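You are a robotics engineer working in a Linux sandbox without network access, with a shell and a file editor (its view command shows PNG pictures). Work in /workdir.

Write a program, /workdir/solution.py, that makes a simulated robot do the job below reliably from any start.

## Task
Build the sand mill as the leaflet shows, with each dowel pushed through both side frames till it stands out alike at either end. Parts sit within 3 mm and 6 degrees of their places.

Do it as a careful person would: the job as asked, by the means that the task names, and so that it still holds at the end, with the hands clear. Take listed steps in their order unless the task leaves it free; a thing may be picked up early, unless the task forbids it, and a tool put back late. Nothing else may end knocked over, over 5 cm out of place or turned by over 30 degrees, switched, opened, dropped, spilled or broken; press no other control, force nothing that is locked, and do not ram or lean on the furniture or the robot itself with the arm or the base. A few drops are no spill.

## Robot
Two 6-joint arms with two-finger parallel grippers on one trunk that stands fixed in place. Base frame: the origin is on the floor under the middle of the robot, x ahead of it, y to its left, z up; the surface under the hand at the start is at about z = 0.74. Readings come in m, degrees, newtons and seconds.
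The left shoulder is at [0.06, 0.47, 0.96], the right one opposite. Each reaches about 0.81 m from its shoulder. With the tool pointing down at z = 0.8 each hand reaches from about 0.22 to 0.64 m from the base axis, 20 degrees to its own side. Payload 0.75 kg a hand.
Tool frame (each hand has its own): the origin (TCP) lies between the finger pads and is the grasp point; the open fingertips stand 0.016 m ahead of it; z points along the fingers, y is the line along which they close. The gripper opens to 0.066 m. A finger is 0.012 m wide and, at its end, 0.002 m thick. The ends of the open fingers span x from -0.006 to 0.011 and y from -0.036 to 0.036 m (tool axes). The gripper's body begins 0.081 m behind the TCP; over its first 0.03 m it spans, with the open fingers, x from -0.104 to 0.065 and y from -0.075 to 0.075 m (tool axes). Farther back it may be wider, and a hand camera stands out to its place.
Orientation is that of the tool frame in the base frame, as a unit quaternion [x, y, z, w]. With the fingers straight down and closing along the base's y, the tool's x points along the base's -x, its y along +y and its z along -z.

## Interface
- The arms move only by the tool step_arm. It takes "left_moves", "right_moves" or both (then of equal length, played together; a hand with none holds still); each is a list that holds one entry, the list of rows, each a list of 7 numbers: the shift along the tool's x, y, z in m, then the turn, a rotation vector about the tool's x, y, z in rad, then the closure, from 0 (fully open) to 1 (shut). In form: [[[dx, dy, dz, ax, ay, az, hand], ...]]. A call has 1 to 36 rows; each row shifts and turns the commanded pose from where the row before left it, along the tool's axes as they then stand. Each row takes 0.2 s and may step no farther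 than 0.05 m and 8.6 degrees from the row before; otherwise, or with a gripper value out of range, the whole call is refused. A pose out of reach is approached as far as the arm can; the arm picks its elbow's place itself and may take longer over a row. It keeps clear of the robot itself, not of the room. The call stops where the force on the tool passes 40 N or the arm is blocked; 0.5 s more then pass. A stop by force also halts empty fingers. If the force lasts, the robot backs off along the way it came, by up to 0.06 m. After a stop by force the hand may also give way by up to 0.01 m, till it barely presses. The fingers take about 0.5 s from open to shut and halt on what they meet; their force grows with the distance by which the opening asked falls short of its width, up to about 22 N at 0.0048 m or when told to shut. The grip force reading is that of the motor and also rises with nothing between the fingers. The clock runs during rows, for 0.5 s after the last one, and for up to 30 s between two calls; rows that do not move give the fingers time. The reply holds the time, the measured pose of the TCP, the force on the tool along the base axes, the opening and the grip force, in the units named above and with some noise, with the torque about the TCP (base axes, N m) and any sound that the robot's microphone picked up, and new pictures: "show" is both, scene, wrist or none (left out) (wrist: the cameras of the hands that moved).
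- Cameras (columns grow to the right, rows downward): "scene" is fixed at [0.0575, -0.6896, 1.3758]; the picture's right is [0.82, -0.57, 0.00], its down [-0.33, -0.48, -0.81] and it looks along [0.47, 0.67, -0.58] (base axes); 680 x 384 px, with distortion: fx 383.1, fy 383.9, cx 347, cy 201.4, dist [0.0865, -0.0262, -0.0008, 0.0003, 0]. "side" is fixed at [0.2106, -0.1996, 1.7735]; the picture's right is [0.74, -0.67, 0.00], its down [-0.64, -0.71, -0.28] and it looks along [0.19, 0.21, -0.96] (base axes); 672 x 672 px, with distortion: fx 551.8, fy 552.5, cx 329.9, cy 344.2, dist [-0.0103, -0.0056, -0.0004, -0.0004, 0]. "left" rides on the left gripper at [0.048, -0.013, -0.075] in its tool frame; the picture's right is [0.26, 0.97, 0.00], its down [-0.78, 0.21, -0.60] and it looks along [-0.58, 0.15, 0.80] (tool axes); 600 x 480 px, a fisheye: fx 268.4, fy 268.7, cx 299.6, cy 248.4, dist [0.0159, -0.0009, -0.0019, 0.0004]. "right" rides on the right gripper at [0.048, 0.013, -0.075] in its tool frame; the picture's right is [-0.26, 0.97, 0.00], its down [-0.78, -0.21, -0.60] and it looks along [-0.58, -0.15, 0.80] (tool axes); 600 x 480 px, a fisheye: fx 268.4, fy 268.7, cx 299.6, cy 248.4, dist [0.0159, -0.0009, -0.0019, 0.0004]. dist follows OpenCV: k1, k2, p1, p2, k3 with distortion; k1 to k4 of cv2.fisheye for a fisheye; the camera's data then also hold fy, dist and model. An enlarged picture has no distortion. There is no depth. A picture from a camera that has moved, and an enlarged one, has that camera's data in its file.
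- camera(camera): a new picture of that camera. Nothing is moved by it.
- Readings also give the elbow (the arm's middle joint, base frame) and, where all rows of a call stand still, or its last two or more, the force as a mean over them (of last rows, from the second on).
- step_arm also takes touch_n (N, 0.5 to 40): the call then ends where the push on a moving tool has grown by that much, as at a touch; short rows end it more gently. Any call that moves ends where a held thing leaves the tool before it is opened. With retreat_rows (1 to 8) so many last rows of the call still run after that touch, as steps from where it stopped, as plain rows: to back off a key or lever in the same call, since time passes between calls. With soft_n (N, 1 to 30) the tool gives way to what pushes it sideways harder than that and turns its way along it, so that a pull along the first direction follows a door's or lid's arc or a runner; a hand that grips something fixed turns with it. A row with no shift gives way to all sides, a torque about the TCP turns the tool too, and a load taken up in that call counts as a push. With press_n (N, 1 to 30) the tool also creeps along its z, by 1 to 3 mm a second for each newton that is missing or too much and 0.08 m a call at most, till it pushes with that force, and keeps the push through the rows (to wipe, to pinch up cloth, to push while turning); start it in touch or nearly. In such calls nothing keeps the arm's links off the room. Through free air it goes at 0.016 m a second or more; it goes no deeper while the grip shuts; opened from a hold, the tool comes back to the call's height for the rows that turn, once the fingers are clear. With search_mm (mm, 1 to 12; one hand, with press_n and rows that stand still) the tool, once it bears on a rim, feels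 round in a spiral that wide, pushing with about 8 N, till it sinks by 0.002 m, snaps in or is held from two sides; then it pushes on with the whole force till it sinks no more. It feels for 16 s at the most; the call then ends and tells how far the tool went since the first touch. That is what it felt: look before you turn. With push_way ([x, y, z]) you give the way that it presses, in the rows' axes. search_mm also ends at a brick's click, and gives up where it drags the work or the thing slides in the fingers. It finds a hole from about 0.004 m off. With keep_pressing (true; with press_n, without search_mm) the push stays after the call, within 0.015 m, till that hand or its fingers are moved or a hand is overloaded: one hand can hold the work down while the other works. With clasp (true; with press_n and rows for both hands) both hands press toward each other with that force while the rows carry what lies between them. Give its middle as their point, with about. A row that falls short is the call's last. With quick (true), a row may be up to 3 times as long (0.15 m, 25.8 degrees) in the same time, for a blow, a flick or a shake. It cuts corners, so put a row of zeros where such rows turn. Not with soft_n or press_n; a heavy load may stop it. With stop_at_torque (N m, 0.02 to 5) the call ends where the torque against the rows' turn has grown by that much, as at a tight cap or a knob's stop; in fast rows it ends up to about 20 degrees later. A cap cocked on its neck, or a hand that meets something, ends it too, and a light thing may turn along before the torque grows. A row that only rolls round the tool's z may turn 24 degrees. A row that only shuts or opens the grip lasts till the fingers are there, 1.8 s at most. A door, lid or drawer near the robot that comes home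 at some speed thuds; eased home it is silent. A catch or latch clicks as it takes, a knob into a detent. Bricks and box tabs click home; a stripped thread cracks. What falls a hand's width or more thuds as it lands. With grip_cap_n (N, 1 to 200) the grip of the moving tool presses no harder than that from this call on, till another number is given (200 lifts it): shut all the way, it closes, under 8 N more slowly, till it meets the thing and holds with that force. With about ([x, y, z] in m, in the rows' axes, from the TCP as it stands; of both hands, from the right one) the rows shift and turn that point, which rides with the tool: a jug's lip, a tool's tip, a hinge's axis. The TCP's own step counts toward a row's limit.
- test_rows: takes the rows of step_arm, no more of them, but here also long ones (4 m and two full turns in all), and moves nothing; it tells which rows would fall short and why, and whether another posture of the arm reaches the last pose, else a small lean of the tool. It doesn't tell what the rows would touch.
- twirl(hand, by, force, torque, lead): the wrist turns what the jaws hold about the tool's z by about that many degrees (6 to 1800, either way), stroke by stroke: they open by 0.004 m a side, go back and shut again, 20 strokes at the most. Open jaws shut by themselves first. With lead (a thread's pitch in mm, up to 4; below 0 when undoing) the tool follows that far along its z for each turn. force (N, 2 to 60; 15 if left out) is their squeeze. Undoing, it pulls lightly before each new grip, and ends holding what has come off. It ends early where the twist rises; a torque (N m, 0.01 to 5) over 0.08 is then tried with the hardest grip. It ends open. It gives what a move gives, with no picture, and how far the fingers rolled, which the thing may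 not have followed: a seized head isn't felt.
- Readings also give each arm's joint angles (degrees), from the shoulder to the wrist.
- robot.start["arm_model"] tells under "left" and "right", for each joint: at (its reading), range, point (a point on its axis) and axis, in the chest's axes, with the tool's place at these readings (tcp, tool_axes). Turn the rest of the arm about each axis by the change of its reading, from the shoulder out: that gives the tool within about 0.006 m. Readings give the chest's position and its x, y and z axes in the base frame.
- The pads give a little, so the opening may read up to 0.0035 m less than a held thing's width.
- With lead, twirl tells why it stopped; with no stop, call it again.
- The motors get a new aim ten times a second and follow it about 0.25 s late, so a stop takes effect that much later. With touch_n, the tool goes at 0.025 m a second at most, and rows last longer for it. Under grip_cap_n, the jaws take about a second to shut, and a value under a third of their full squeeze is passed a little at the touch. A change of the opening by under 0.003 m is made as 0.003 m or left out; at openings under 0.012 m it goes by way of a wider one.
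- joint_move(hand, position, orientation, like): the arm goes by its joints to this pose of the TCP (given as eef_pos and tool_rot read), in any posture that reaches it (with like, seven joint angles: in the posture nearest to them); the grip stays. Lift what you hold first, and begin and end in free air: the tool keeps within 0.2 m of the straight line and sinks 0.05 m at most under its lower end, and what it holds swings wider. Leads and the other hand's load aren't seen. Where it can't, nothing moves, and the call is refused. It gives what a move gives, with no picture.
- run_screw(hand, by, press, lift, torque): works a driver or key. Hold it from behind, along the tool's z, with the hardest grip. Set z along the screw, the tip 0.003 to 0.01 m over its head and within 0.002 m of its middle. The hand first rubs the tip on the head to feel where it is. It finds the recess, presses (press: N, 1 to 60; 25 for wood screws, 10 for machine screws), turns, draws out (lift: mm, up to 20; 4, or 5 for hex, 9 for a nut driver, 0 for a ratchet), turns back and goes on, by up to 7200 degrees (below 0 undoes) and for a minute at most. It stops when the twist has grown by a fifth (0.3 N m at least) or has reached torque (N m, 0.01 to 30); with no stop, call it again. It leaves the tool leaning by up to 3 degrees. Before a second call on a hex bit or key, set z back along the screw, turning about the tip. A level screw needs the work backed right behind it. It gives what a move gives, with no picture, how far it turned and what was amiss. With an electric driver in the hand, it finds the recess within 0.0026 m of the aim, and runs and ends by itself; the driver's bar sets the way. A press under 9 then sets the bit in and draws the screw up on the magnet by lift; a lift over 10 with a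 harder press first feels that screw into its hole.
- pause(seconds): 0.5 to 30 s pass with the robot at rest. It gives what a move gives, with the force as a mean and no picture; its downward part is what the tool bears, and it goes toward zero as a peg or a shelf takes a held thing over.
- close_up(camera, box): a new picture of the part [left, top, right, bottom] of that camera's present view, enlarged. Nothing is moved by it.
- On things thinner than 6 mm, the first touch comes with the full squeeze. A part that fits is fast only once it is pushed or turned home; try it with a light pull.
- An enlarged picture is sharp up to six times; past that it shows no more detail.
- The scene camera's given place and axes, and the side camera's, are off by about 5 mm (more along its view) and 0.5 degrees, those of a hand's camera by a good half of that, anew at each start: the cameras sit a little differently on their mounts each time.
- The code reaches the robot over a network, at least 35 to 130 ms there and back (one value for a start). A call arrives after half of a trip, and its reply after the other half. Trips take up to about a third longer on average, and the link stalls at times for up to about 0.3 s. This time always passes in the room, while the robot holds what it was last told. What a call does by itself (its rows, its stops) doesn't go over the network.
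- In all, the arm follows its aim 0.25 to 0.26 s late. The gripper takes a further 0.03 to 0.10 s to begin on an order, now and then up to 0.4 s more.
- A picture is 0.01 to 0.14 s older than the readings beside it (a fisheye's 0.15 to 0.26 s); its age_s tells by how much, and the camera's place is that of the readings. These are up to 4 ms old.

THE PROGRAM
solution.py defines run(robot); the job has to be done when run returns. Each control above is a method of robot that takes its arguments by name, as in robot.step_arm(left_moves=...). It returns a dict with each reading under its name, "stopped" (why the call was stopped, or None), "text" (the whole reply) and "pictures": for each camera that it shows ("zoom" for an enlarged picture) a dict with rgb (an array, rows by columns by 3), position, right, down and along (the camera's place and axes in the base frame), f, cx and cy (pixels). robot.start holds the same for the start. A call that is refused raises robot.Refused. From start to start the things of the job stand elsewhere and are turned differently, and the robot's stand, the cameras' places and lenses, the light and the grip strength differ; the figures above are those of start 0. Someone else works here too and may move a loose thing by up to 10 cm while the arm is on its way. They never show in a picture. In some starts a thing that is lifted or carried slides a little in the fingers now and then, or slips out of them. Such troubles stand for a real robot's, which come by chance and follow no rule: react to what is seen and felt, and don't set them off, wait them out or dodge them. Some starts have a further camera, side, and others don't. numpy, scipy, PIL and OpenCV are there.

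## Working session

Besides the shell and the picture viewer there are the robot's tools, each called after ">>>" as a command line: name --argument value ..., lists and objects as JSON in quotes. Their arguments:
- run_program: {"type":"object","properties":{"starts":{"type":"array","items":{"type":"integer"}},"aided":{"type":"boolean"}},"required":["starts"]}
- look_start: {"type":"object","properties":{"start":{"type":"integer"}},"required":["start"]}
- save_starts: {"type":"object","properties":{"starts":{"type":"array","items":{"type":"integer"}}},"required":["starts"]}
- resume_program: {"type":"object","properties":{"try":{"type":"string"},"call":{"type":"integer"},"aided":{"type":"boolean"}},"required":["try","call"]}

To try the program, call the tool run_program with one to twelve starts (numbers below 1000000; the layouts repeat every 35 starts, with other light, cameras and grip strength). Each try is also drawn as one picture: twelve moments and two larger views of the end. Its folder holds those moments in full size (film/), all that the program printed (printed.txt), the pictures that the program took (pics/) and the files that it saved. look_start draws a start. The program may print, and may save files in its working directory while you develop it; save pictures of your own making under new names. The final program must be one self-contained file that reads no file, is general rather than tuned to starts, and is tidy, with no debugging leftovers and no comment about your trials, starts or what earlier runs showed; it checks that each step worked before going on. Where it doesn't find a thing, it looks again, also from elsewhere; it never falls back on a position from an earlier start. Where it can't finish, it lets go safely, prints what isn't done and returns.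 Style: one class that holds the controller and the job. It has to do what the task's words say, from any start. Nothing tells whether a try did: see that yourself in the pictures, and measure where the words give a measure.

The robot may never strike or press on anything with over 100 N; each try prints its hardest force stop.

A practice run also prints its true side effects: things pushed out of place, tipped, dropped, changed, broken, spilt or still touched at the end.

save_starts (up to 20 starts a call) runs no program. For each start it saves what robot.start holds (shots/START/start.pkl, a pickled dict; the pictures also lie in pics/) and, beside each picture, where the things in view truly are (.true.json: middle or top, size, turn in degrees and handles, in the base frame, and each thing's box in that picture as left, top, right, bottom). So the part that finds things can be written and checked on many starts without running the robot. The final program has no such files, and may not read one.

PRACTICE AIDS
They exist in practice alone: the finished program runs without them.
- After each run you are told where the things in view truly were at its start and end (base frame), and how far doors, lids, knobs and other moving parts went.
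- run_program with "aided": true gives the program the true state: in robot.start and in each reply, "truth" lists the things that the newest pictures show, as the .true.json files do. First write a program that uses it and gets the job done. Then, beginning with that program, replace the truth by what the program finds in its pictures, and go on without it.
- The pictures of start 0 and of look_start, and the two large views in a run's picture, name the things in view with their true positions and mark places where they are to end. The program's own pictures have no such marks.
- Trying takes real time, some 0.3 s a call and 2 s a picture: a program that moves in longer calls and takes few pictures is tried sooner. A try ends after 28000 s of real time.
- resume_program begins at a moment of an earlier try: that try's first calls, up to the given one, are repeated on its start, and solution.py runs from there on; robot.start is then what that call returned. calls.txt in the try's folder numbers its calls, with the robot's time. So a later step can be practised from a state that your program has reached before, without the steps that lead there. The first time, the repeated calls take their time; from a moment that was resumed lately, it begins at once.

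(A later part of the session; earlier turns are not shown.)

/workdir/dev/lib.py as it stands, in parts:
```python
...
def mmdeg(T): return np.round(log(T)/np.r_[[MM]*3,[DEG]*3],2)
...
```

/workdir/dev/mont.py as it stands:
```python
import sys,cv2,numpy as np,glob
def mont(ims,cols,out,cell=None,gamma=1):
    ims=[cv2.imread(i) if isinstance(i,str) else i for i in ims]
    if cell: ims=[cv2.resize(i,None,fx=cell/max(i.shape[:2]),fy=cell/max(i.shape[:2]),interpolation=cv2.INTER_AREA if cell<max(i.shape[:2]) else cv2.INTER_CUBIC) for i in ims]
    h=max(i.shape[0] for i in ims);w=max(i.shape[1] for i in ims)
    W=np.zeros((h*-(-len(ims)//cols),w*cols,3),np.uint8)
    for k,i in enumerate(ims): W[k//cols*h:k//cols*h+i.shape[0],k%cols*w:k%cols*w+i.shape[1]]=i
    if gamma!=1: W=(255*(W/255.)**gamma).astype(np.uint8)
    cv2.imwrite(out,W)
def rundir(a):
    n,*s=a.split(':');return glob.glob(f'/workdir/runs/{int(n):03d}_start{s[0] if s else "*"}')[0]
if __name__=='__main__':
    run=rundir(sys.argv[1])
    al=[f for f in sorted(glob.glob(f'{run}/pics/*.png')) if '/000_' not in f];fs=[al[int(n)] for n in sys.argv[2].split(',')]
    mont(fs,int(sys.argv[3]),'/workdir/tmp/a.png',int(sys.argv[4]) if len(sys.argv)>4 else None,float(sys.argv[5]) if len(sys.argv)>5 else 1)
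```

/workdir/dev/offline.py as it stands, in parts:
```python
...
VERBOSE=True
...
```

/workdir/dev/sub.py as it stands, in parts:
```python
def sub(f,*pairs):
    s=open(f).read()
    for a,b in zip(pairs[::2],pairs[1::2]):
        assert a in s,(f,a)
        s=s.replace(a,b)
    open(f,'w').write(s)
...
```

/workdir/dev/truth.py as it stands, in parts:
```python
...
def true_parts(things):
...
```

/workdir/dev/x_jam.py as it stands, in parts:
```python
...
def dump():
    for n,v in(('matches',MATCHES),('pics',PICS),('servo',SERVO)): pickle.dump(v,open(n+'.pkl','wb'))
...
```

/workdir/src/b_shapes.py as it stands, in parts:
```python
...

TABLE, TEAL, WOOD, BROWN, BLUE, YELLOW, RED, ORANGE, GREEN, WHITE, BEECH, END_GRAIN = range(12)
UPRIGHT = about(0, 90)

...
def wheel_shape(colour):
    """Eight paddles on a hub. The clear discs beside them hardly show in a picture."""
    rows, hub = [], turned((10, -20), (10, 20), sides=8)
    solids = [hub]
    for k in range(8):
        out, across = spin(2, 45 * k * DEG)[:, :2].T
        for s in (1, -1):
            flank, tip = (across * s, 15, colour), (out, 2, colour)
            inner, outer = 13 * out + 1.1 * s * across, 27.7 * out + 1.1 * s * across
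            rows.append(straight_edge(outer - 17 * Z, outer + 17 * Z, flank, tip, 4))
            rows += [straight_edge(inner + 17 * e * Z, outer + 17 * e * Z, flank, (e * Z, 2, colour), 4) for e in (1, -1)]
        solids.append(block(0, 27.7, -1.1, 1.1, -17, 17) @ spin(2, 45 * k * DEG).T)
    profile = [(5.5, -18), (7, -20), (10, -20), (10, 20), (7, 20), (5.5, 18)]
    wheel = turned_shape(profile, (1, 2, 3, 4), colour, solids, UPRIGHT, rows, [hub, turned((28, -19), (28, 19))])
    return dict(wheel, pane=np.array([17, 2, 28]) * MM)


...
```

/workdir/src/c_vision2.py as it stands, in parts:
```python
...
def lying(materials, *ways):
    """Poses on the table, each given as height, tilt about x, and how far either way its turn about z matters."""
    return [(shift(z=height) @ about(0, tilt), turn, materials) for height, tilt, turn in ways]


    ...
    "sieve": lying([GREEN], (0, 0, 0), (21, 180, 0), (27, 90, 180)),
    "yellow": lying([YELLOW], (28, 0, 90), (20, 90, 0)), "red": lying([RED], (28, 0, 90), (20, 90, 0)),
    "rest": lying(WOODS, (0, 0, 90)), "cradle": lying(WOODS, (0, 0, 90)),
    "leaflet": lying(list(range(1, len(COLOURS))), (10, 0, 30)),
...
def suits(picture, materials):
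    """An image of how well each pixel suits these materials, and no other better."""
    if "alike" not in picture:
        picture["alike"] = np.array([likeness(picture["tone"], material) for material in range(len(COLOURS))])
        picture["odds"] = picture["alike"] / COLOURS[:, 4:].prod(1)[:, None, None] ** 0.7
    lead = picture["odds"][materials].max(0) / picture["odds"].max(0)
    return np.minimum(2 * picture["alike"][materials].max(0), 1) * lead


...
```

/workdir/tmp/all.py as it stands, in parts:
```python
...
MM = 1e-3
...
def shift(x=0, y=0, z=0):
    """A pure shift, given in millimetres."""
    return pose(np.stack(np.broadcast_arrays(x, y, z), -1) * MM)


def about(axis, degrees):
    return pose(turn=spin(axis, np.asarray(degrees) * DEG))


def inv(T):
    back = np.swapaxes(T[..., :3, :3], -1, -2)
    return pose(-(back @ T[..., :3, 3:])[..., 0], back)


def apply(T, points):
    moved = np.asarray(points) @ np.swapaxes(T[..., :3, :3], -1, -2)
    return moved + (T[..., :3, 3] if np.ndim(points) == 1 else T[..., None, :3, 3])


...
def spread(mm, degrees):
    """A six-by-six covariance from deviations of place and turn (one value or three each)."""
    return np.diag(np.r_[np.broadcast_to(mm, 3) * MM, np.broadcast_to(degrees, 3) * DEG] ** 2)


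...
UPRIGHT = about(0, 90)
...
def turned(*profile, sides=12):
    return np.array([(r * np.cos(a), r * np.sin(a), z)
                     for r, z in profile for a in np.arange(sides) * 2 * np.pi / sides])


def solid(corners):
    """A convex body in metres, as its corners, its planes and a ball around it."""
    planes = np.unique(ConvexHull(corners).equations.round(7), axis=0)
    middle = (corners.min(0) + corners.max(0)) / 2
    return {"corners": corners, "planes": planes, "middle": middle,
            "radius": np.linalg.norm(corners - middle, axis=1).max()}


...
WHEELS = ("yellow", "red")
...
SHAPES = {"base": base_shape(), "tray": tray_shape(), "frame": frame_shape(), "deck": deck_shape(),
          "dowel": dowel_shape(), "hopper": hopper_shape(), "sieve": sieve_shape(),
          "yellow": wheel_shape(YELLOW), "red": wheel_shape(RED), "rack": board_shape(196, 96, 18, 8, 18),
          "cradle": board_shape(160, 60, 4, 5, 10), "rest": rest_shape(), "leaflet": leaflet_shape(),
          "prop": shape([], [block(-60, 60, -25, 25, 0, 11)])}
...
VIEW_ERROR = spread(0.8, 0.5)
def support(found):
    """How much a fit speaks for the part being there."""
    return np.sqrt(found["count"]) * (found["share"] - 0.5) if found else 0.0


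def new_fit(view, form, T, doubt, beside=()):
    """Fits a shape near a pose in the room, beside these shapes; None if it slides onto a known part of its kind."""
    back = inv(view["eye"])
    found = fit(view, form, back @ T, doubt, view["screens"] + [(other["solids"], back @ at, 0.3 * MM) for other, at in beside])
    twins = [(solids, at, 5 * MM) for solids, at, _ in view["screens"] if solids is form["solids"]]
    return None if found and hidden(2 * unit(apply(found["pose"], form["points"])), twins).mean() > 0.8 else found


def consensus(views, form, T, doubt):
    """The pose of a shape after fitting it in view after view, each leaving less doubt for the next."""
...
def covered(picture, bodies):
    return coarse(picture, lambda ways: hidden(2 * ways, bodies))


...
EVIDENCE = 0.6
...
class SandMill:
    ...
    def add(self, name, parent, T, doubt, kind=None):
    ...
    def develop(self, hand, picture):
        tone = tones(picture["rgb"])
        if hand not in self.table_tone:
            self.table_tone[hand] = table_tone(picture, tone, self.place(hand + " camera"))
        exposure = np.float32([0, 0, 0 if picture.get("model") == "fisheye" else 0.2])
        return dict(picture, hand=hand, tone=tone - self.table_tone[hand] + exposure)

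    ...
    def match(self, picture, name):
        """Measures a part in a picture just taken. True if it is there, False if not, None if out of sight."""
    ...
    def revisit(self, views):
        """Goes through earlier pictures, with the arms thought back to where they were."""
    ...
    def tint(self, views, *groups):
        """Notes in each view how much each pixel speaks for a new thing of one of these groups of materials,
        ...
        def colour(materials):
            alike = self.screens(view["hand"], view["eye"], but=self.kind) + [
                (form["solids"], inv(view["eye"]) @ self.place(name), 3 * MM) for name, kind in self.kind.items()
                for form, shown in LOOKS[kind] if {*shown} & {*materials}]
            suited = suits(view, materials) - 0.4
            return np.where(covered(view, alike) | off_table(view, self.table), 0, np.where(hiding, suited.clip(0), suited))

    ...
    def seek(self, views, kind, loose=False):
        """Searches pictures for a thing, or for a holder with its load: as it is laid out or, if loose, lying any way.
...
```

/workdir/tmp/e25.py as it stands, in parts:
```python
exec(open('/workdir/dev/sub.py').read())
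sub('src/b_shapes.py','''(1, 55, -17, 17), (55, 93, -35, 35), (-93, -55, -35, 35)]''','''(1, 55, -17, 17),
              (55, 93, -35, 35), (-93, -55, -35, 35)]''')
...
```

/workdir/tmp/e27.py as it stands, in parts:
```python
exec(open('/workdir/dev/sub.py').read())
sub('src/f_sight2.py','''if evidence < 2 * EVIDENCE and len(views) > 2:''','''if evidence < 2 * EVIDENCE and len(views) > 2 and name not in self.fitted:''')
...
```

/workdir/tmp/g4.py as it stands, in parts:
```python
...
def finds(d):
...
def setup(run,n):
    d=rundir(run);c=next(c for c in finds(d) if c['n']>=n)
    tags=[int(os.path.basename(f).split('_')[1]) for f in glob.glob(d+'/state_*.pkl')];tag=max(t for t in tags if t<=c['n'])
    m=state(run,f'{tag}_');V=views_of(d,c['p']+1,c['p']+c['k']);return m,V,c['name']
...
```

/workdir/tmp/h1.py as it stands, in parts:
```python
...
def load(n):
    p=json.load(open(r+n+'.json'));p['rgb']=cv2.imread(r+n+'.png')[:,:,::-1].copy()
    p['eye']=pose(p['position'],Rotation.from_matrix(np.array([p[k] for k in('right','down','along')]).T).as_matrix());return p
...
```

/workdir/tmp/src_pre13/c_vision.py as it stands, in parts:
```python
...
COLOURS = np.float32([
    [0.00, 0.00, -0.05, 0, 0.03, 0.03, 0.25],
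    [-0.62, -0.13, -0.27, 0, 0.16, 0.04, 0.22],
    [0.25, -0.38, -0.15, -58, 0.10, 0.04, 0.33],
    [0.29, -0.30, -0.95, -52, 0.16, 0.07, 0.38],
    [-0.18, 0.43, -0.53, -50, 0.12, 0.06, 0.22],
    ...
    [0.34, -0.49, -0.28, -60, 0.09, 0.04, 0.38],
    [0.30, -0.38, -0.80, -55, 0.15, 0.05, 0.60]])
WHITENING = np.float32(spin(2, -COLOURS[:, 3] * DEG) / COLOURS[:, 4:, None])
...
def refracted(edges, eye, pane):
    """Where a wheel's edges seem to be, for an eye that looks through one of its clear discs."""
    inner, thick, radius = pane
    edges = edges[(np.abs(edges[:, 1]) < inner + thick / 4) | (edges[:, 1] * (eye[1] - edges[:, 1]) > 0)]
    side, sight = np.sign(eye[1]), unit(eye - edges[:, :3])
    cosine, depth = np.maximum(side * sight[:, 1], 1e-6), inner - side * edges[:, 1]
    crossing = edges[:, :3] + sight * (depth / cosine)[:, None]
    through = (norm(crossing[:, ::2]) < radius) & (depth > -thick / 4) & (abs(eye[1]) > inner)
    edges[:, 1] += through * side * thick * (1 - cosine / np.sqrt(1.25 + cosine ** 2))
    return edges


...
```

View /workdir/tmp/a.png

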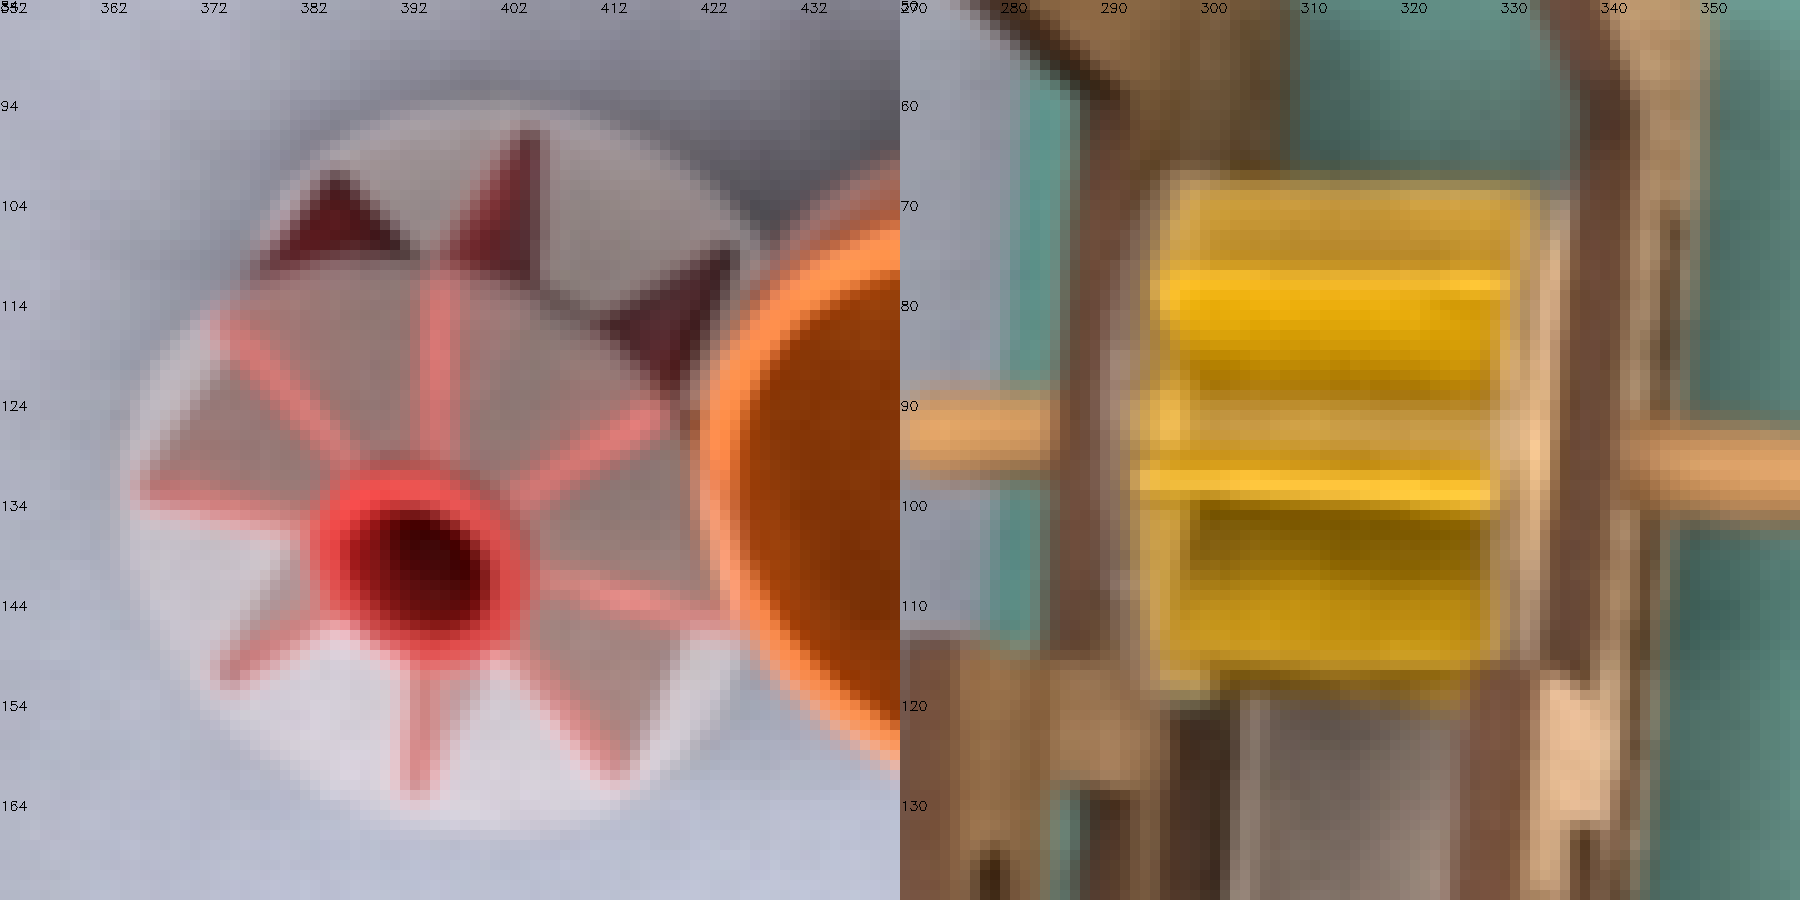

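```bash
cd /workdir; export OMP_NUM_THREADS=1 OPENBLAS_NUM_THREADS=1; grep -n "COLOURS\|apparent_edges\|refracted\|\"pane\"\|RESTING" src/*.py | grep -v "^src/c_vision.py:.*WHITENING ="; cat tmp/g7.py; cat tmp/g9.py
```

```text
src/c_vision.py:7:COLOURS = np.float32([
src/c_vision.py:31:    off = tone - COLOURS[material, :3]
src/c_vision.py:98:def refracted(edges, eye, pane):
src/c_vision.py:110:def apparent_edges(form, eye):
src/c_vision.py:112:    if "pane" in form:
src/c_vision.py:113:        return refracted(form["edges"], eye, form["pane"])
src/c_vision.py:134:    edges = apparent_edges(form, eye)
src/c_vision2.py:12:RESTING = {
src/c_vision2.py:18:    "leaflet": lying(list(range(1, len(COLOURS))), (10, 0, 30)),
src/c_vision2.py:29:LOOKS = {kind: [(SHAPES[kind], [WOOD] if kind in HOLDERS else ways[0][2])] for kind, ways in RESTING.items()}
src/c_vision2.py:73:        picture["alike"] = np.array([likeness(picture["tone"], material) for material in range(len(COLOURS))])
src/c_vision2.py:74:        picture["odds"] = picture["alike"] / COLOURS[:, 4:].prod(1)[:, None, None] ** 0.7
src/f_sight2.py:54:        for rest, turn, materials in RESTING[kind][:None if loose else 1]:
src/f_sight2.py:72:        self.tint(views, RESTING[kind][0][2], RESTING[kind][-1][2])
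src/f_sight2.py:149:            for kind in RESTING:
src/h_handle.py:203:        rest, turn, _ = RESTING[kind][kind in ("frame", "deck", "dowel")]
exec(open('/workdir/tmp/g2.py').read().split("if __name__=='__main__':\n  part")[0])
exec(open('/workdir/tmp/g4.py').read().split("if __name__=='__main__':\n    m,V")[0].split('[0])\n',1)[1])
part,of=int(sys.argv[1]),int(sys.argv[2]);i=0
for d in sorted(sum((glob.glob(f'/workdir/runs/{p}_start*') for p in sys.argv[3:]),[])):
    if not os.path.exists(d+'/pics.pkl'): continue
    run=d.split('/')[-1].replace('_start',':');L=open(d+'/log.txt',errors='ignore').read().split('\n')
    for c in finds(d):
        if not c['name'].startswith('dowel'): continue
        i+=1
        if i%of!=part: continue
        try: m,V,name=setup(run,c['n'])
        except Exception as e: print(run,c['n'],'skip',e);continue
        if name not in m.kind or not V: continue
        was=next((l.split(']',1)[1].strip() for l in L if 'FOUND dowel' in l and int(l[1:].split()[0])>=c['n']),None)
        focus=np.r_[m.place(name)[:2,3],TABLE_TOP];m.kind.pop(name);t=time.time();res=[]
        for k in (2,4,6):
            if k<=len(V):
                e,T,ch=m.seek(V[:k],'dowel',True);res.append(round(float(e),1))
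                if e>=2*EVIDENCE: break
        if e<2*EVIDENCE and len(V)>2: e,T,ch=m.seek_propped(V,'dowel',focus);res.append(('P',round(float(e),1)))
        if T is not None:
            f=max(ch[0][2],key=support);T=V[[x is f for x in ch[0][2]].index(True)]['eye']@f['pose'] if f else T
        print(run,c['n'],len(V),res,T is not None and (np.round(T[:3,3]/MM),np.round(T[:3,1],2)),T is not None and [f and (round(float(f['share']),2),round(float(f['weakest']),2),f['count']) for f in ch[0][2]],flush=True)
exec(open('/workdir/tmp/g4.py').read().split("if __name__=='__main__':\n    m,V")[0]);say=lambda *a:None
part,of=int(sys.argv[1]),int(sys.argv[2]);i=0
for d in sorted(sum((glob.glob(f'/workdir/runs/{p}_start*') for p in sys.argv[3:]),[])):
    if not os.path.exists(d+'/pics.pkl'): continue
    run=d.split('/')[-1].replace('_start',':')
    for c in finds(d):
        if c['name'].startswith('dowel'): continue
        i+=1
        if i%of!=part: continue
        try: m,V,name=setup(run,c['n'])
        except Exception as e: print(run,c['n'],'skip',e);continue
        if not V: continue
        e,T,ch=m.seek(V,'dowel',True)
        print(run,c['n'],name,len(V),round(float(e),1),e>.5 and (np.round(T[:3,3]/MM),np.round((inv(m.place('rest'))@T)[:3,3]/MM)),e>.5 and [f and (round(float(f['share']),2),f['count']) for f in ch[0][2]],flush=True)
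```

```bash
cd /workdir; export OMP_NUM_THREADS=1 OPENBLAS_NUM_THREADS=1; sed -n 195,225p src/h_handle.py
cat > tmp/h5.py <<'E'
# standing wheels: this start's pictures (red, and recoloured yellow), and all logged finds of wheels
exec(open('/workdir/dev/offline.py').read());VERBOSE=False
D,S,F=pickle.load(open('/workdir/tmp/h2.pkl','rb'));m=SandMill.__new__(SandMill);m.__dict__.update(D);T0=pickle.load(open('/workdir/tmp/h3.pkl','rb'))
def yellowed(v):
    lin=(v['rgb']/255.)**2.2;e=(lin[...,0]-1.25*lin[...,1]).clip(0)/.9
    mask=covered(v,[([solid(apply(UPRIGHT,turned((29,-21),(29,21)))*MM)],inv(v['eye'])@T0,1*MM)])&(lin[...,2]>.6*lin[...,1])
    lin=lin+(mask*e)[...,None]*[.1,.5,-.05];rgb=np.uint8(255*lin.clip(0,1)**(1/2.2))
    return m.develop(v['hand'],{k:x for k,x in v.items() if k not in('alike','odds')}|{'rgb':rgb})
A=F+S;list(m.revisit(A))
for v in A: v.pop('alike',None)
for kind,W in(('red',A),('yellow',[yellowed(v) for v in A])):
    if kind=='yellow':
        m.add('yellow 0',None,shift(1,1,1),spread(1,1))
        cv2.imwrite('/workdir/tmp/b.png',cv2.resize(W[2]['rgb'][70:190,340:460,::-1],None,fx=4,fy=4))
    for label,V in(('F2',W[:2]),('F4',W[:4]),('S8',W[4:12]),('S16',W[4:20]),('Slast',W[-16:])):
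        e,T,ch=m.seek(V,kind,True)
        print(kind,label,round(float(e),2),T is not None and (np.round(T[:3,3]/MM),np.round(T[:3,1],2),[f and round(float(f['share']),2) for f in ch[0][2]]),flush=True)
E
cat > tmp/h6.py <<'E'
exec(open('/workdir/tmp/g4.py').read().split("if __name__=='__main__':\n    m,V")[0]);say=lambda *a:None
for d in sorted(sum((glob.glob(f'/workdir/runs/{p}_start*') for p in sys.argv[1:]),[])):
    if not os.path.exists(d+'/pics.pkl'): continue
    run=d.split('/')[-1].replace('_start',':')
    for c in finds(d):
        if c['name'] not in WHEELS: continue
        try: m,V,name=setup(run,c['n'])
        except Exception as e: print(run,c['n'],'skip',e);continue
        if not V: continue
        m.kind.pop(name,None);m.dice=np.random.default_rng(0);res=[]
        for k in (2,4,6):
            if k<=len(V):
                e,T,ch=m.seek(V[:k],name,True);res.append(round(float(e),1))
                if e>=2*EVIDENCE: break
        print(run,c['n'],name,len(V),res,T is not None and (np.round(T[:3,3]/MM).tolist(),round(float(T[2,1]),2),[f and round(float(f['share']),2) for f in ch[0][2]]),flush=True)
E
(python3 tmp/h5.py > tmp/h5_old.txt 2>&1 &) ; sleep 3; (python3 tmp/h6.py 067 069 073 > tmp/h6a_old.txt 2>&1 &) ; sleep 3; python3 tmp/h6.py 074 > tmp/h6b_old.txt 2>&1; sleep 15; cat tmp/h5_old.txt tmp/h6a_old.txt tmp/h6b_old.txt
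```

```text
        self.ground(name, 12)
        self.loosen(name, self.jolt(name) / 4)
        if self.look(hand, name, close=True)[0] is False:
            raise Setback(f"the {name} didn't stay where it was put", name)

    def put_aside(self, name, taker=None):
        """Sets a part down in a free place that the work doesn't need; for a taker, where that hand can pick it up."""
        kind = self.kind[name]
        rest, turn, _ = RESTING[kind][kind in ("frame", "deck", "dowel")]
        x, y, turns = np.meshgrid(np.arange(240, 640, 25), np.arange(-500, 501, 25), np.arange(0, max(2 * turn, 1), 30))
        # The fingertips stand out below the deck, so it is let go a little above the table.
        spots = shift(x.ravel(), y.ravel(), TABLE_TOP / MM + 5 * (kind == "deck")) @ about(2, turns.ravel()) @ rest
        points = apply(spots, SHAPES[kind]["points"])
        gap = box_gaps(points, boxes_of(self.things([name]) + self.reserved)).min(1)
        costs = 3 * np.maximum(1 - gap / 0.07, 0) ** 2 + 2 * norm(spots[:, :2, 3] - self.place(name)[:2, 3])
        costs[(gap < 0.02) | ~within(self.table, points, 0.04).all(1)] = np.inf
        tools = spots[:, None] @ symmetries(kind, 30) @ HOLDS[kind]["tool"][0]
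        ease = {hand: (strain(self.joints(hand, tools)) + 2 * tools[..., 2, 2] + 2).min(1) for hand in HANDS}
        nearer = min(HANDS, key=lambda hand: norm(self.place(name)[:3, 3] - self.shoulder[hand]))
        costs += (ease[taker] if taker else np.minimum(*ease.values())) + 0.5 * ease[nearer].clip(max=4)
        some = np.argsort(costs)[:min(600, np.isfinite(costs).sum()):6]
        if taker:
            boxes = self.obstacles(but=[name])
            costs[some] += self.efforts(taker, tools[some], HOLDS[kind]["width"][0], 0, boxes, LIFT * Z).min(1)
        self.move(name, spots[some], costs[some])

    def lay_down(self, hand):
        """Lets go of a load just above a free part of the table, whichever way it lies in the fingers."""
        name, count = self.held(hand), 3000
        tools = pointing(*self.dice.uniform((-180, 0, -180), (180, 90, 180), (count, 3)).T)
        points = apply(tools @ self.local[name], SHAPES[self.kind[name]]["points"])
red F2 0.12 (array([373., 332., 760.]), array([0., 0., 1.]), [0.42, 0.68])
red F4 0.1 (array([373., 326., 760.]), array([0., 0., 1.]), [0.4, 0.69, 0.62, 0.36])
red S8 0.11 (array([374., 322., 760.]), array([0., 0., 1.]), [0.56, 0.51, None, 0.4, 0.62, None, None, None])
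red S16 0.0 False
red Slast 0.0 False
yellow F2 0.0 False
yellow F4 0.0 False
yellow S8 0.0 False
yellow S16 0.0 False
yellow Slast 0.0 False
067:93 328 yellow 4 [0.0, 0.0] False
067:95 49 red 2 [1.1] ([306.0, 60.0, 768.0], 0.0, [0.56, 0.7])
067:95 108 red 2 [2.6] ([346.0, 110.0, 768.0], 0.0, [0.78, 0.97])
067:95 145 red 2 [3.0] ([564.0, 106.0, 768.0], 0.0, [0.75, 0.89])
067:95 577 red 2 [1.4] ([635.0, 168.0, 760.0], 1.0, [0.73, 0.73])
067:96 306 yellow 4 [0.1, 0.0] False
069:106 70 red 2 [2.9] ([526.0, -79.0, 768.0], 0.0, [0.83, 0.73])
073:1017 191 red 2 [2.0] ([536.0, 218.0, 768.0], 0.0, [0.74, 0.69])
073:1018 238 yellow 2 [2.0] ([525.0, 142.0, 760.0], 1.0, [0.79, 0.79])
073:1018 511 red 2 [1.9] ([548.0, 4.0, 768.0], 0.0, [0.79, 0.84])
074:1023 35 red 6 [0.3, 1.1, 1.9] ([516.0, -237.0, 760.0], 1.0, [0.5, 0.63, 0.56, 0.65, 0.55, 0.69])
074:1023 328 yellow 2 [2.6] ([518.0, -429.0, 768.0], 0.0, [0.6, 0.93])
074:1024 521 red 4 [1.0, 1.3] ([428.0, -194.0, 760.0], 1.0, [0.7, 0.66, 0.66, 0.49])
074:1025 48 red 2 [2.3] ([386.0, -103.0, 768.0], 0.0, [0.75, 0.73])
074:1025 423 yellow 2 [1.8] ([662.0, -246.0, 768.0], 0.0, [0.86, 0.61])
074:1025 474 yellow 4 [0.4, 0.6] ([342.0, -413.0, 760.0], 1.0, [0.86, 0.69, 0.69, None])
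074:1026 287 yellow 2 [2.2] ([630.0, 87.0, 768.0], 0.0, [0.82, 0.75])
074:1026 531 red 2 [2.3] ([319.0, -431.0, 768.0], 0.0, [0.81, 0.71])
074:1026 568 red 6 [0.0, 0.9, 1.4] ([465.0, -288.0, 760.0], 1.0, [0.54, 0.44, 0.71, 0.71, 0.39, 0.73])
074:1026 620 red 2 [1.9] ([512.0, 32.0, 768.0], 0.0, [0.72, 0.9])
074:1028 229 yellow 2 [2.3] ([406.0, -412.0, 768.0], 0.0, [0.88, 0.7])
074:1028 530 red 6 [0.0, 0.7, 1.4] ([420.0, -160.0, 760.0], 1.0, [0.38, 0.61, 0.58, 0.68, 0.56, 0.75])
```

```bash
cd /workdir; export OMP_NUM_THREADS=1 OPENBLAS_NUM_THREADS=1; python3 - <<'E'
exec(open('/workdir/dev/sub.py').read())
sub('src/b_shapes.py',"TABLE, TEAL, WOOD, BROWN, BLUE, YELLOW, RED, ORANGE, GREEN, WHITE, BEECH, END_GRAIN = range(12)\n",
"TABLE, TEAL, WOOD, BROWN, BLUE, YELLOW, RED, ORANGE, GREEN, WHITE, BEECH, END_GRAIN = PLAIN = range(12)\n"
"# A wheel's clear disc that faces up is lit from above, and veils the paddles' colour.\nVEILED = {YELLOW: 12, RED: 13}\n",
"    return dict(wheel, pane=np.array([17, 2, 28]) * MM)","    return dict(wheel, pane=np.array([17, 2, 28]) * MM, veiled=VEILED[colour])")
sub('src/c_vision.py',"    [0.30, -0.38, -0.80, -55, 0.15, 0.05, 0.60]])","    [0.30, -0.38, -0.80, -55, 0.15, 0.05, 0.60],\n    [0.22, -0.55, -0.25, -86, 0.35, 0.05, 0.38],\n    [0.45, -0.08, -0.38, 0, 0.28, 0.05, 0.38]])",
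'''def refracted(edges, eye, pane):
    """Where a wheel's edges seem to be, for an eye that looks through one of its clear discs."""
    inner, thick, radius = pane
    edges = edges[(np''','''def refracted(form, eye, up):
    """Where a wheel's edges seem to be, and in which colour, for an eye that looks through one of its clear discs."""
    edges, (inner, thick, radius) = form["edges"], form["pane"]
    edges = edges[(np''',
"    edges[:, 1] += through * side * thick * (1 - cosine / np.sqrt(1.25 + cosine ** 2))\n",
"    edges[:, 1] += through * side * thick * (1 - cosine / np.sqrt(1.25 + cosine ** 2))\n    edges[through & (side * up[1] > 0.7), 10::5] = form[\"veiled\"]\n",
"def apparent_edges(form, eye):","def apparent_edges(form, eye, up):",
'refracted(form["edges"], eye, form["pane"])','refracted(form, eye, up)',
"    edges = apparent_edges(form, eye)\n","    edges = apparent_edges(form, eye, [picture[axis][2] for axis in (\"right\", \"down\", \"along\")] @ T[:3, :3])\n")
sub('src/c_vision2.py','''    "yellow": lying([YELLOW], (28, 0, 90), (20, 90, 0)), "red": lying([RED], (28, 0, 90), (20, 90, 0)),
''','''    "yellow": lying([YELLOW], (28, 0, 90)) + lying([YELLOW, VEILED[YELLOW]], (20, 90, 0)),
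    "red": lying([RED], (28, 0, 90)) + lying([RED, VEILED[RED]], (20, 90, 0)),
''',"lying(list(range(1, len(COLOURS))), (10, 0, 30))","lying([*PLAIN[1:]], (10, 0, 30))",
'picture["odds"][materials].max(0) / picture["odds"].max(0)','picture["odds"][materials].max(0) / picture["odds"][[*PLAIN, *materials]].max(0)')
E
grep -n "apparent_edges\|refracted" -r src dev/*.py | grep -v "^src_"; (python3 tmp/h5.py > tmp/h5_new.txt 2>&1 &) ; sleep 3; (python3 tmp/h6.py 067 069 073 > tmp/h6a_new.txt 2>&1 &) ; sleep 3; python3 tmp/h6.py 074 > tmp/h6b_new.txt 2>&1; sleep 35; cat tmp/h5_new.txt tmp/h6a_new.txt tmp/h6b_new.txt
```

```text
src/c_vision.py:100:def refracted(form, eye, up):
src/c_vision.py:113:def apparent_edges(form, eye, up):
src/c_vision.py:116:        return refracted(form, eye, up)
src/c_vision.py:137:    edges = apparent_edges(form, eye, [picture[axis][2] for axis in ("right", "down", "along")] @ T[:3, :3])
dev/cal.py:92:            eye=inv(T)[:3,3];E=apparent_edges(F,eye)[:,:3];idx=np.array([np.flatnonzero((E==x).all(1))[0] for x in s['point']])
dev/cal.py:95:                E2=apparent_edges(f,eye)[:,:3];cols.append(np.clip(np.einsum('ij,ij->i',(E2-E)[idx]/1e-3,s['rate'][:,:3]),-30,30) if E2.shape==E.shape else np.zeros(len(idx)))
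red F2 0.98 (array([378., 320., 760.]), array([0., 0., 1.]), [0.56, 0.78])
red F4 2.31 (array([371., 325., 760.]), array([0., 0., 1.]), [0.54, 0.74, 0.73, 0.53])
red S8 2.45 (array([374., 321., 760.]), array([0., 0., 1.]), [0.62, 0.71, None, 0.59, 0.69, None, None, None])
red S16 0.0 False
red Slast 0.0 False
yellow F2 0.34 (array([371., 331., 760.]), array([0., 0., 1.]), [0.59, 0.69])
yellow F4 0.0 False
yellow S8 0.0 False
yellow S16 0.0 False
yellow Slast 0.0 False
067:93 328 yellow 4 [0.4, 0.0] False
067:95 49 red 2 [1.1] ([306.0, 60.0, 768.0], 0.0, [0.56, 0.7])
067:95 108 red 2 [2.6] ([346.0, 110.0, 768.0], 0.0, [0.78, 0.97])
067:95 145 red 2 [3.0] ([564.0, 106.0, 768.0], 0.0, [0.75, 0.89])
067:95 577 red 2 [2.9] ([637.0, 169.0, 760.0], 1.0, [0.8, 0.8])
067:96 306 yellow 4 [0.9, 1.3] ([239.0, -401.0, 760.0], 1.0, [0.77, 0.76, 0.64, 0.65])
069:106 70 red 2 [2.9] ([526.0, -79.0, 768.0], 0.0, [0.83, 0.73])
073:1017 191 red 2 [2.0] ([536.0, 218.0, 768.0], 0.0, [0.74, 0.69])
073:1018 238 yellow 2 [2.6] ([530.0, 151.0, 760.0], 1.0, [0.79, 0.82])
073:1018 511 red 2 [1.9] ([548.0, 4.0, 768.0], 0.0, [0.79, 0.84])
074:1023 35 red 6 [1.8] ([519.0, -232.0, 760.0], 1.0, [0.69, 0.7])
074:1023 328 yellow 2 [2.6] ([518.0, -429.0, 768.0], 0.0, [0.6, 0.93])
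074:1024 521 red 4 [2.5] ([416.0, -197.0, 760.0], 1.0, [0.75, 0.74])
074:1025 48 red 2 [2.3] ([386.0, -103.0, 768.0], 0.0, [0.75, 0.73])
074:1025 423 yellow 2 [1.8] ([662.0, -246.0, 768.0], 0.0, [0.86, 0.61])
074:1025 474 yellow 4 [0.8, 1.2] ([345.0, -407.0, 760.0], 1.0, [0.86, 0.69, 0.66, None])
074:1026 287 yellow 2 [2.2] ([630.0, 87.0, 768.0], 0.0, [0.82, 0.75])
074:1026 531 red 2 [2.3] ([319.0, -431.0, 768.0], 0.0, [0.81, 0.71])
074:1026 568 red 6 [1.3] ([466.0, -287.0, 760.0], 1.0, [0.67, 0.6])
074:1026 620 red 2 [1.9] ([512.0, 32.0, 768.0], 0.0, [0.72, 0.9])
074:1028 229 yellow 2 [2.3] ([406.0, -412.0, 768.0], 0.0, [0.88, 0.7])
074:1028 530 red 6 [0.9, 2.1] ([418.0, -158.0, 760.0], 1.0, [0.51, 0.61, 0.63, 0.78])
```

View /workdir/tmp/b.png

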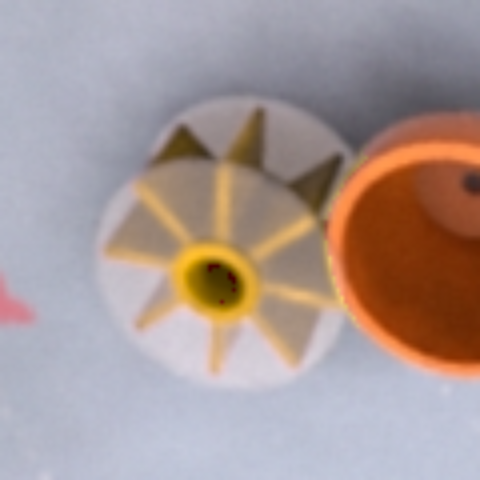

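```bash
cd /workdir; cat src/i_job.py | head -220
```

```text
    # ------------------------------------------------------------ the job

    def across_frames(self, x, z):
        """The pose midway between the frames at a place of their outline, its y leading through both."""
        a, b = (apply(self.place(name), np.array([x, 0, z]) * MM) for name in self.frames)
        base = self.place("base")[:3, :3]
        y = unit(a - b) * np.sign((a - b) @ base[:, 1])
        ahead = unit(np.cross(y, base[:, 2]))
        return pose((a + b) / 2, np.column_stack([ahead, y, np.cross(ahead, y)]))

    def turn_costs(self, hand, goal, away):
        """The turns that leave the held part as it is, and how hard it is to set it in each."""
        name = self.held(hand)
        turns, short = symmetries(self.kind[name], 5), shift(y=-SHORT * (name in self.dowels))
        tools = self.bring(hand, goal @ turns @ short)
        cost = self.efforts(hand, tools, self.opening[hand] + 1, self.scatter(hand, tools), self.obstacles(but=[name]), away)
        if np.isinf(cost.min()):
            self.hold[hand] = None
            raise Setback(f"the {name} lies badly in the fingers")
        order = np.argsort(cost)[:np.isfinite(cost).sum()]
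        return turns[order], cost[order]

    def offset(self, name, goal, way):
        """How far the part's leading end is beside its line into the goal, and how far it has to go."""
        points = SHAPES[self.kind[name]]["points"]
        ahead = points @ goal[:3, :3].T @ way
        points = points[ahead > ahead.max() - 13 * MM]
        rest = apply(goal, points) - apply(self.place(name), points)
        return norm(rest - np.outer(rest @ way, way)).max() / MM, (rest @ way).max() / MM

    def bring(self, hand, goal):
        """The pose of the tool at which the held part is at the goal."""
        return goal @ inv(self.local[self.held(hand)])

    def jostled(self, mm=0.7, lean=0.3):
        """Allows for the mill having given way to a touch: it slides, and its frames lean in their slots."""
        self.loosen("base", spread((mm, mm, 0.05), (0.03, 0.03, 0.4 * mm)))
        together, coupled = np.zeros(len(self.cover)), self.parent["deck"] == "base"
        for name in self.kind:
            if self.parent[name] == "base" and name != "tray":
                slide = adjoint(inv(self.local[name])) @ np.r_[-Y * self.local[name][2, 3] * DEG, 0, 0, 0]
                together[self.block[name]] = own = (LEANING if name in self.frames else slide) * lean
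                self.loosen(name, spread(0.1, 0.05) * (name not in self.frames) + np.outer(own, own) * (0.02 if coupled else 0.5))
        self.cover += np.outer(together, together)

    def line_up(self, hand, goal, way, distance, mates, mouth=None):
        """Brings the held part in line with the goal, that many millimetres before it, as both cameras see it."""
        name = self.held(hand)
        for _ in range(4):
            self.line(hand, self.bring(hand, pose(-distance * MM * way) @ goal()), 0.3)
            self.loosen(name, self.slip(name, 0.5, 1))
            before = self.offset(name, goal(), way)[0]
            mate, *_, part = zip(*(self.look(eye, *mates, name, at=mouth) for eye in (OTHER[hand], hand)))
            if not any(part):
                raise Setback(f"the {name} has slipped", name)
            if False in mate and not any(mate):
                raise Setback(f"the {mates[0]} isn't where it was", mates[0])
            say('   lined up',before,self.offset(name, goal(), way))
            if self.offset(name, goal(), way)[0] < 1.5:
                return

    def advance(self, hand, goal, depth, way=-Z):
        """Moves the held part that way to the goal; False if it is stopped. Around the mouth, which lies so many
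        millimetres before the goal, it goes in small steps, and it enters only in line."""
        name, stalls, waits = self.held(hand), 0, 0
        aside, left = self.offset(name, goal(), way)
        least = left
        while left > 1.2 and stalls < 3:
            wait = depth - 1 < left < depth + 6 and aside > 1.0 and waits < 6
            step = max(0, left - 14, min(left - 3, depth + 3) if left > depth - 4 else 0)
            to_go = max(left, depth + 2) if wait else step - 2 * stalls
            self.line(hand, self.bring(hand, pose(-to_go * MM * way) @ goal()), 0.12, to_go > depth - 2 and not stalls)
            aside, left = self.offset(name, goal(), way)
            waits, stalls, least = waits + wait, 0 if wait or least - left > 1 else stalls + 1, min(least, left)
            say('   advance %.1f -> %.1f aside %.1f'%(to_go,left,aside),self.reply[hand+'_ft_force'])
        return left < 3

    def mill(self):
        """The parts that a dowel is measured against."""
        return ["base", *(name for name in (*self.frames, "deck") if name in self.fitted)]

    def aligned(self, name, goal):
        """The goal for a round part, turned about its axis as the part is."""
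        return goal @ nearest(symmetries(self.kind[name], 1), inv(goal) @ self.place(name))

    def to_go(self, dowel):
        """How many millimetres a dowel that has entered its hole is short of its place."""
        return -(inv(self.fitted[dowel]()) @ self.place(dowel))[1, 3] / MM

    def thread(self, dowel):
        """Takes in that a dowel's axis leads through the holes that it has passed."""
        for y in (-25, 25):
            hole = (inv(self.place(dowel)) @ self.fitted[dowel]() @ shift(y=y))[:3, 3]
            if abs(hole[1]) < 45 * MM:
                self.assume((adjoint(pose(-hole)) @ self.rates(dowel, "base"))[[0, 2]], hole[::2], 0.3 * MM)

    def track(self, hand):
        """Measures the held dowel and the mill, either of which may have given way."""
        name = self.held(hand)
        self.jostled(0.7, 1.2)
        self.loosen(name, self.slip(name, 0.5, 2))
        for eye in (OTHER[hand], hand):
            self.look(eye, *self.mill(), name)

    def leading(self, hand, goal):
        """The tool's pose in the goal's axes at which the held dowel lies there."""
        return inv(goal) @ self.bring(hand, self.aligned(self.held(hand), goal))

    def twist(self, hand, goal, lead, step):
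        """Turns the held dowel to and fro about its axis while the hand goes on by so many millimetres.
        Pushed without turning, a dowel wedges itself in its hole."""
        share, boxes = np.linspace(0, 1, 13)[1:], self.obstacles(hand, [*self.frames, *WHEELS])
        along = (inv(goal) @ self.place(hand) @ inv(lead))[1, 3] / MM + step * (0.3 + 0.7 * share)
        for swing in SWINGS:
            tools = goal @ shift(y=along) @ about(1, swing * np.sin(2 * np.pi * share)) @ lead
            q = self.joints(hand, tools)
            if np.isfinite(strain(q)).all() and np.abs(np.diff(q, axis=0)).max() < 10 * DEG:
                gaps = self.gaps(hand, q, boxes, self.opening[hand])
                if gaps.min() > min(4 * MM, gaps[-1] - 2 * MM):
                    break
        say('   twist',swing,'%.1f'%step)
        self.play(hand, tools, np.sign(step) * goal[:3, 1])

    def course(self, goal, slope):
        """The line along which a dowel is led to its goal: a little high, since the frames lift easily, and downhill
        by so many degrees, since a frame that leans with the push then clamps it less."""
        hole, turn = apply(goal, -25 * MM * Y), exp(np.r_[0, 0, 0, slope * DEG * np.cross(Z, goal[:3, 1])])
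        return pose(hole + (0.3 + 0.35 * abs(slope)) * MM * Z) @ turn @ pose(-hole) @ goal

    def enter(self, hand, goal, slope=0):
        """Brings the held dowel's tip into the hole of the nearer frame."""
        name, way = self.held(hand), goal()[:3, 1]

        def course():
            return self.course(goal(), slope)

        for _ in range(5):
            self.adrift.add(hand)
            self.surplus.clear()
            self.line_up(hand, course, way, 81, self.mill(), apply(goal(), -0.028 * Y))
            self.advance(hand, lambda: course() @ shift(y=-75.5), 0.5, way)
            self.twist(hand, course(), self.leading(hand, course()), self.offset(name, course(), way)[1] - 71)
            self.track(hand)
            aside, left = self.offset(name, goal(), way)
            say('   ENTERED',aside,left,np.round([self.lean(f) for f in self.frames],1),mmdeg(self.place('base'))[[0,1,5]])
            if aside < 2.5 and left < 73.5:
                self.fitted[name] = goal
                return
        raise Setback(f"the {name} doesn't find its hole")

    def centre(self, hand, goal, slope):
        """Holds a wheel on its dowel's course, its hub close behind the nearer frame: leaning with the push, that
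        frame would clamp the dowel."""
        wheel, way = self.held(hand), goal()[:3, 1]
        self.loosen(wheel, self.slip(wheel, 0.2, 1))
        self.look(hand, *self.mill(), wheel)
        along = (self.place("base") - goal())[:3, 3] @ way - HUB_REACH * MM
        place = pose(along * way + 0.2 * MM * Z) @ self.aligned(wheel, self.course(goal(), slope))
        for tolerance in np.arange(0.6, 1.2, 0.05):
            off = np.abs((place - self.place(wheel))[:3, 3] @ self.place("base")[:3, :3] * [1, 0.7, 1]).max()
            if off < tolerance * MM and self.resting[hand] is not None:
                break
            self.line(hand, self.bring(hand, place), 0.12, wheel not in self.fitted, True)
        post = inv(self.place("base")) @ pose((place - self.place(wheel))[:3, 3]) @ self.place(hand)
        say('   centred',round(tolerance,2),mmdeg(inv(self.place("base"))@self.place(wheel)@inv(place)@pose(place[:3,3],self.place("base")[:3,:3]))[3:],(self.place(wheel)-place)[:3,3]@self.place("base")[:3,:3]/MM)
        return post

    def depth(self, dowel, frame):
        """How many millimetres a dowel's tip has come into the nearer (0) or the farther (1) frame."""
        goal = self.fitted[dowel]()
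        middles = sorted((inv(goal) @ T @ shift(z=(inv(T) @ goal)[2, 3] / MM))[1, 3] for T in map(self.place, self.frames))
        return 51 - self.to_go(dowel) - middles[frame] / MM

    def feed(self, hand, left, enough, slope=0):
        """Twists the held dowel on, or back, for as many millimetres as are left; False if it doesn't get there.
        Where it lags, it backs off before it can drag the mill along, and the hands aim anew."""
        name, other, origin = self.held(hand), OTHER[hand], self.place("base")
        goal, wheel = self.fitted[name], self.held(other)
        lead, least, stalls, lags = self.leading(hand, goal()), abs(left()), 0, 0
        while stalls < 15 and norm((self.place("base") - origin)[:3, 3]) < 45 * MM:
            if lags == 3:
                self.surplus.clear()
                self.twist(hand, self.course(goal(), slope), lead, -3 * np.sign(left()))
                self.surplus.clear()
                if wheel:
                    del self.firm[other]
                self.adrift.update({*HANDS} - {*self.firm})
                self.track(hand)
                lead, lags = self.leading(hand, goal()), 0
            if wheel and other not in self.firm:
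                self.stand_firm(other, self.centre(other, goal, slope))
            before, step = left(), np.sign(left()) * min(1.15 * abs(left()), 3 if lags else 4.5)
            self.twist(hand, self.course(goal(), slope), lead, step)
            self.track(hand)
            fed(self,hand,stalls,lags,left())
            if wheel and (inv(self.place(name)) @ self.place(wheel))[1, 3] < 63 * MM:
                self.fitted[wheel] = goal
            if abs(left()) < enough + 0.3 * min(stalls, 3):
                return True
            lags = lags + 1 if (before - left()) * step < 0.45 * step ** 2 else 0
            stalls, least = (0, abs(left())) if abs(left()) < least - 1.5 else (stalls + 1, least)
        return False

    def pull_out(self, hand):
        """Twists the held dowel back out of the nearer frame."""
        name = self.held(hand)
        self.surplus.clear()
        self.feed(hand, lambda: -6 - self.depth(name, 0), 2.5, SLOPE_OUT)
        if self.depth(name, 0) < 0:
            del self.fitted[name]
            self.fitted.pop(self.held(OTHER[hand]), None)

    def seat(self, name, target, depth, mates, parent, force=4):
        """Sets a part straight down into its place, which it enters by that many millimetres."""
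        away = (depth + 20) * MM * Z
        self.empty_hands(but=name)
        hand = self.fetch(name, self.worth(name, target()[None], away))
        turn = self.turn_costs(hand, target(), away)[0][0]
        tools = self.bring(hand, shift(z=[0, depth + 20]) @ target() @ turn)
```

```bash
cd /workdir; export OMP_NUM_THREADS=1 OPENBLAS_NUM_THREADS=1; cat > tmp/h7.py <<'E'
exec(open('/workdir/dev/offline.py').read());VERBOSE=False
D,S,F=pickle.load(open('/workdir/tmp/h2.pkl','rb'));m=SandMill.__new__(SandMill);m.__dict__.update(D)
V=[S[0],S[4],S[8],F[3],F[1],S[16]];[v.pop('alike',None) for v in S+F];m.tint(V,[TEAL])
best=(-99,)
for x in (360,380,400):
 for y in (70,90,110):
  for a in (0,180):
    B=shift(x,y,758)@about(2,a);T=B@shift(y=-25);form=SHAPES['frame']
    T=consensus(V[:3],form,T,spread((15,15,1),(1,.5,8)));e=sum(support(new_fit(v,form,T,VIEW_ERROR)) for v in V)
    if e>best[0]: best=e,T;print(e,mmdeg(T))
T=best[1];o=[]
for s in (1,-1):
    U=consensus(V,form,T@shift(y=50*s),spread(3,2));o.append((sum(support(new_fit(v,form,U,VIEW_ERROR)) for v in V),s,U))
e,s,U=max(o,key=lambda a:a[0]);print(e,s)
B=T@shift(y=25*s);m.add('base',None,B,spread(1,1),'base');m.add('frame 1',None,T,spread(1,1),'frame');m.add('frame 2',None,U,spread(1,1),'frame')
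m.add('tray',None,B@shift(z=-12),spread(1,1),'tray');m.add('dowel 1',None,B@shift(24,0,54),spread(1,1),'dowel');m.add('wheel',None,B@shift(24,0,54),spread(1,1),'yellow')
for kind,T in true_parts(layout_things(1036)):
    if kind in('rest','prop','leaflet'): m.add(kind,None,T,spread(1,1),kind)
for v in m.revisit(V): print([m.match(v,k) for k in('base','frame 1','frame 2','wheel','dowel 1')])
pickle.dump((m.__dict__,S,F),open('/workdir/tmp/h2b.pkl','wb'))
E
python3 tmp/h7.py; sed -i 's/h2.pkl/h2b.pkl/' tmp/h5.py; python3 tmp/h5.py
```

```text
-1.3115053061907291 [359.27  82.6  759.32  -0.09   0.5   -0.87]
24.760237423650167 [359.29  82.78 759.08   0.77   0.01 179.13]
29.120624780244675 [359.88 132.97 758.73   0.84  -0.06 179.17]
29.19172922008341 [359.9  132.97 758.74   0.82  -0.07 179.17]
24.69248502110063 1
[True, True, True, True, True]
[True, True, True, True, True]
[True, True, True, True, True]
[True, True, True, True, True]
[True, True, True, True, True]
[True, True, True, True, True]
red F2 1.07 (array([370., 329., 760.]), array([0., 0., 1.]), [0.57, 0.76])
red F4 2.11 (array([371., 326., 760.]), array([0., 0., 1.]), [0.51, 0.76, 0.73, 0.49])
red S8 2.52 (array([374., 321., 760.]), array([0., 0., 1.]), [0.63, 0.71, None, 0.6, 0.69, None, None, None])
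red S16 4.06 (array([378., 326., 760.]), array([0., 0., 1.]), [0.66, 0.72, None, 0.6, 0.69, None, None, None, 0.49, None, None, 0.72, 0.66, None, None, None])
red Slast 0.0 False
yellow F2 0.35 (array([371., 331., 760.]), array([0., 0., 1.]), [0.6, 0.69])
yellow F4 0.46 (array([381., 329., 760.]), array([0., 0., 1.]), [0.62, 0.66, 0.67, 0.47])
yellow S8 0.0 False
yellow S16 0.0 False
yellow Slast 0.0 False
```

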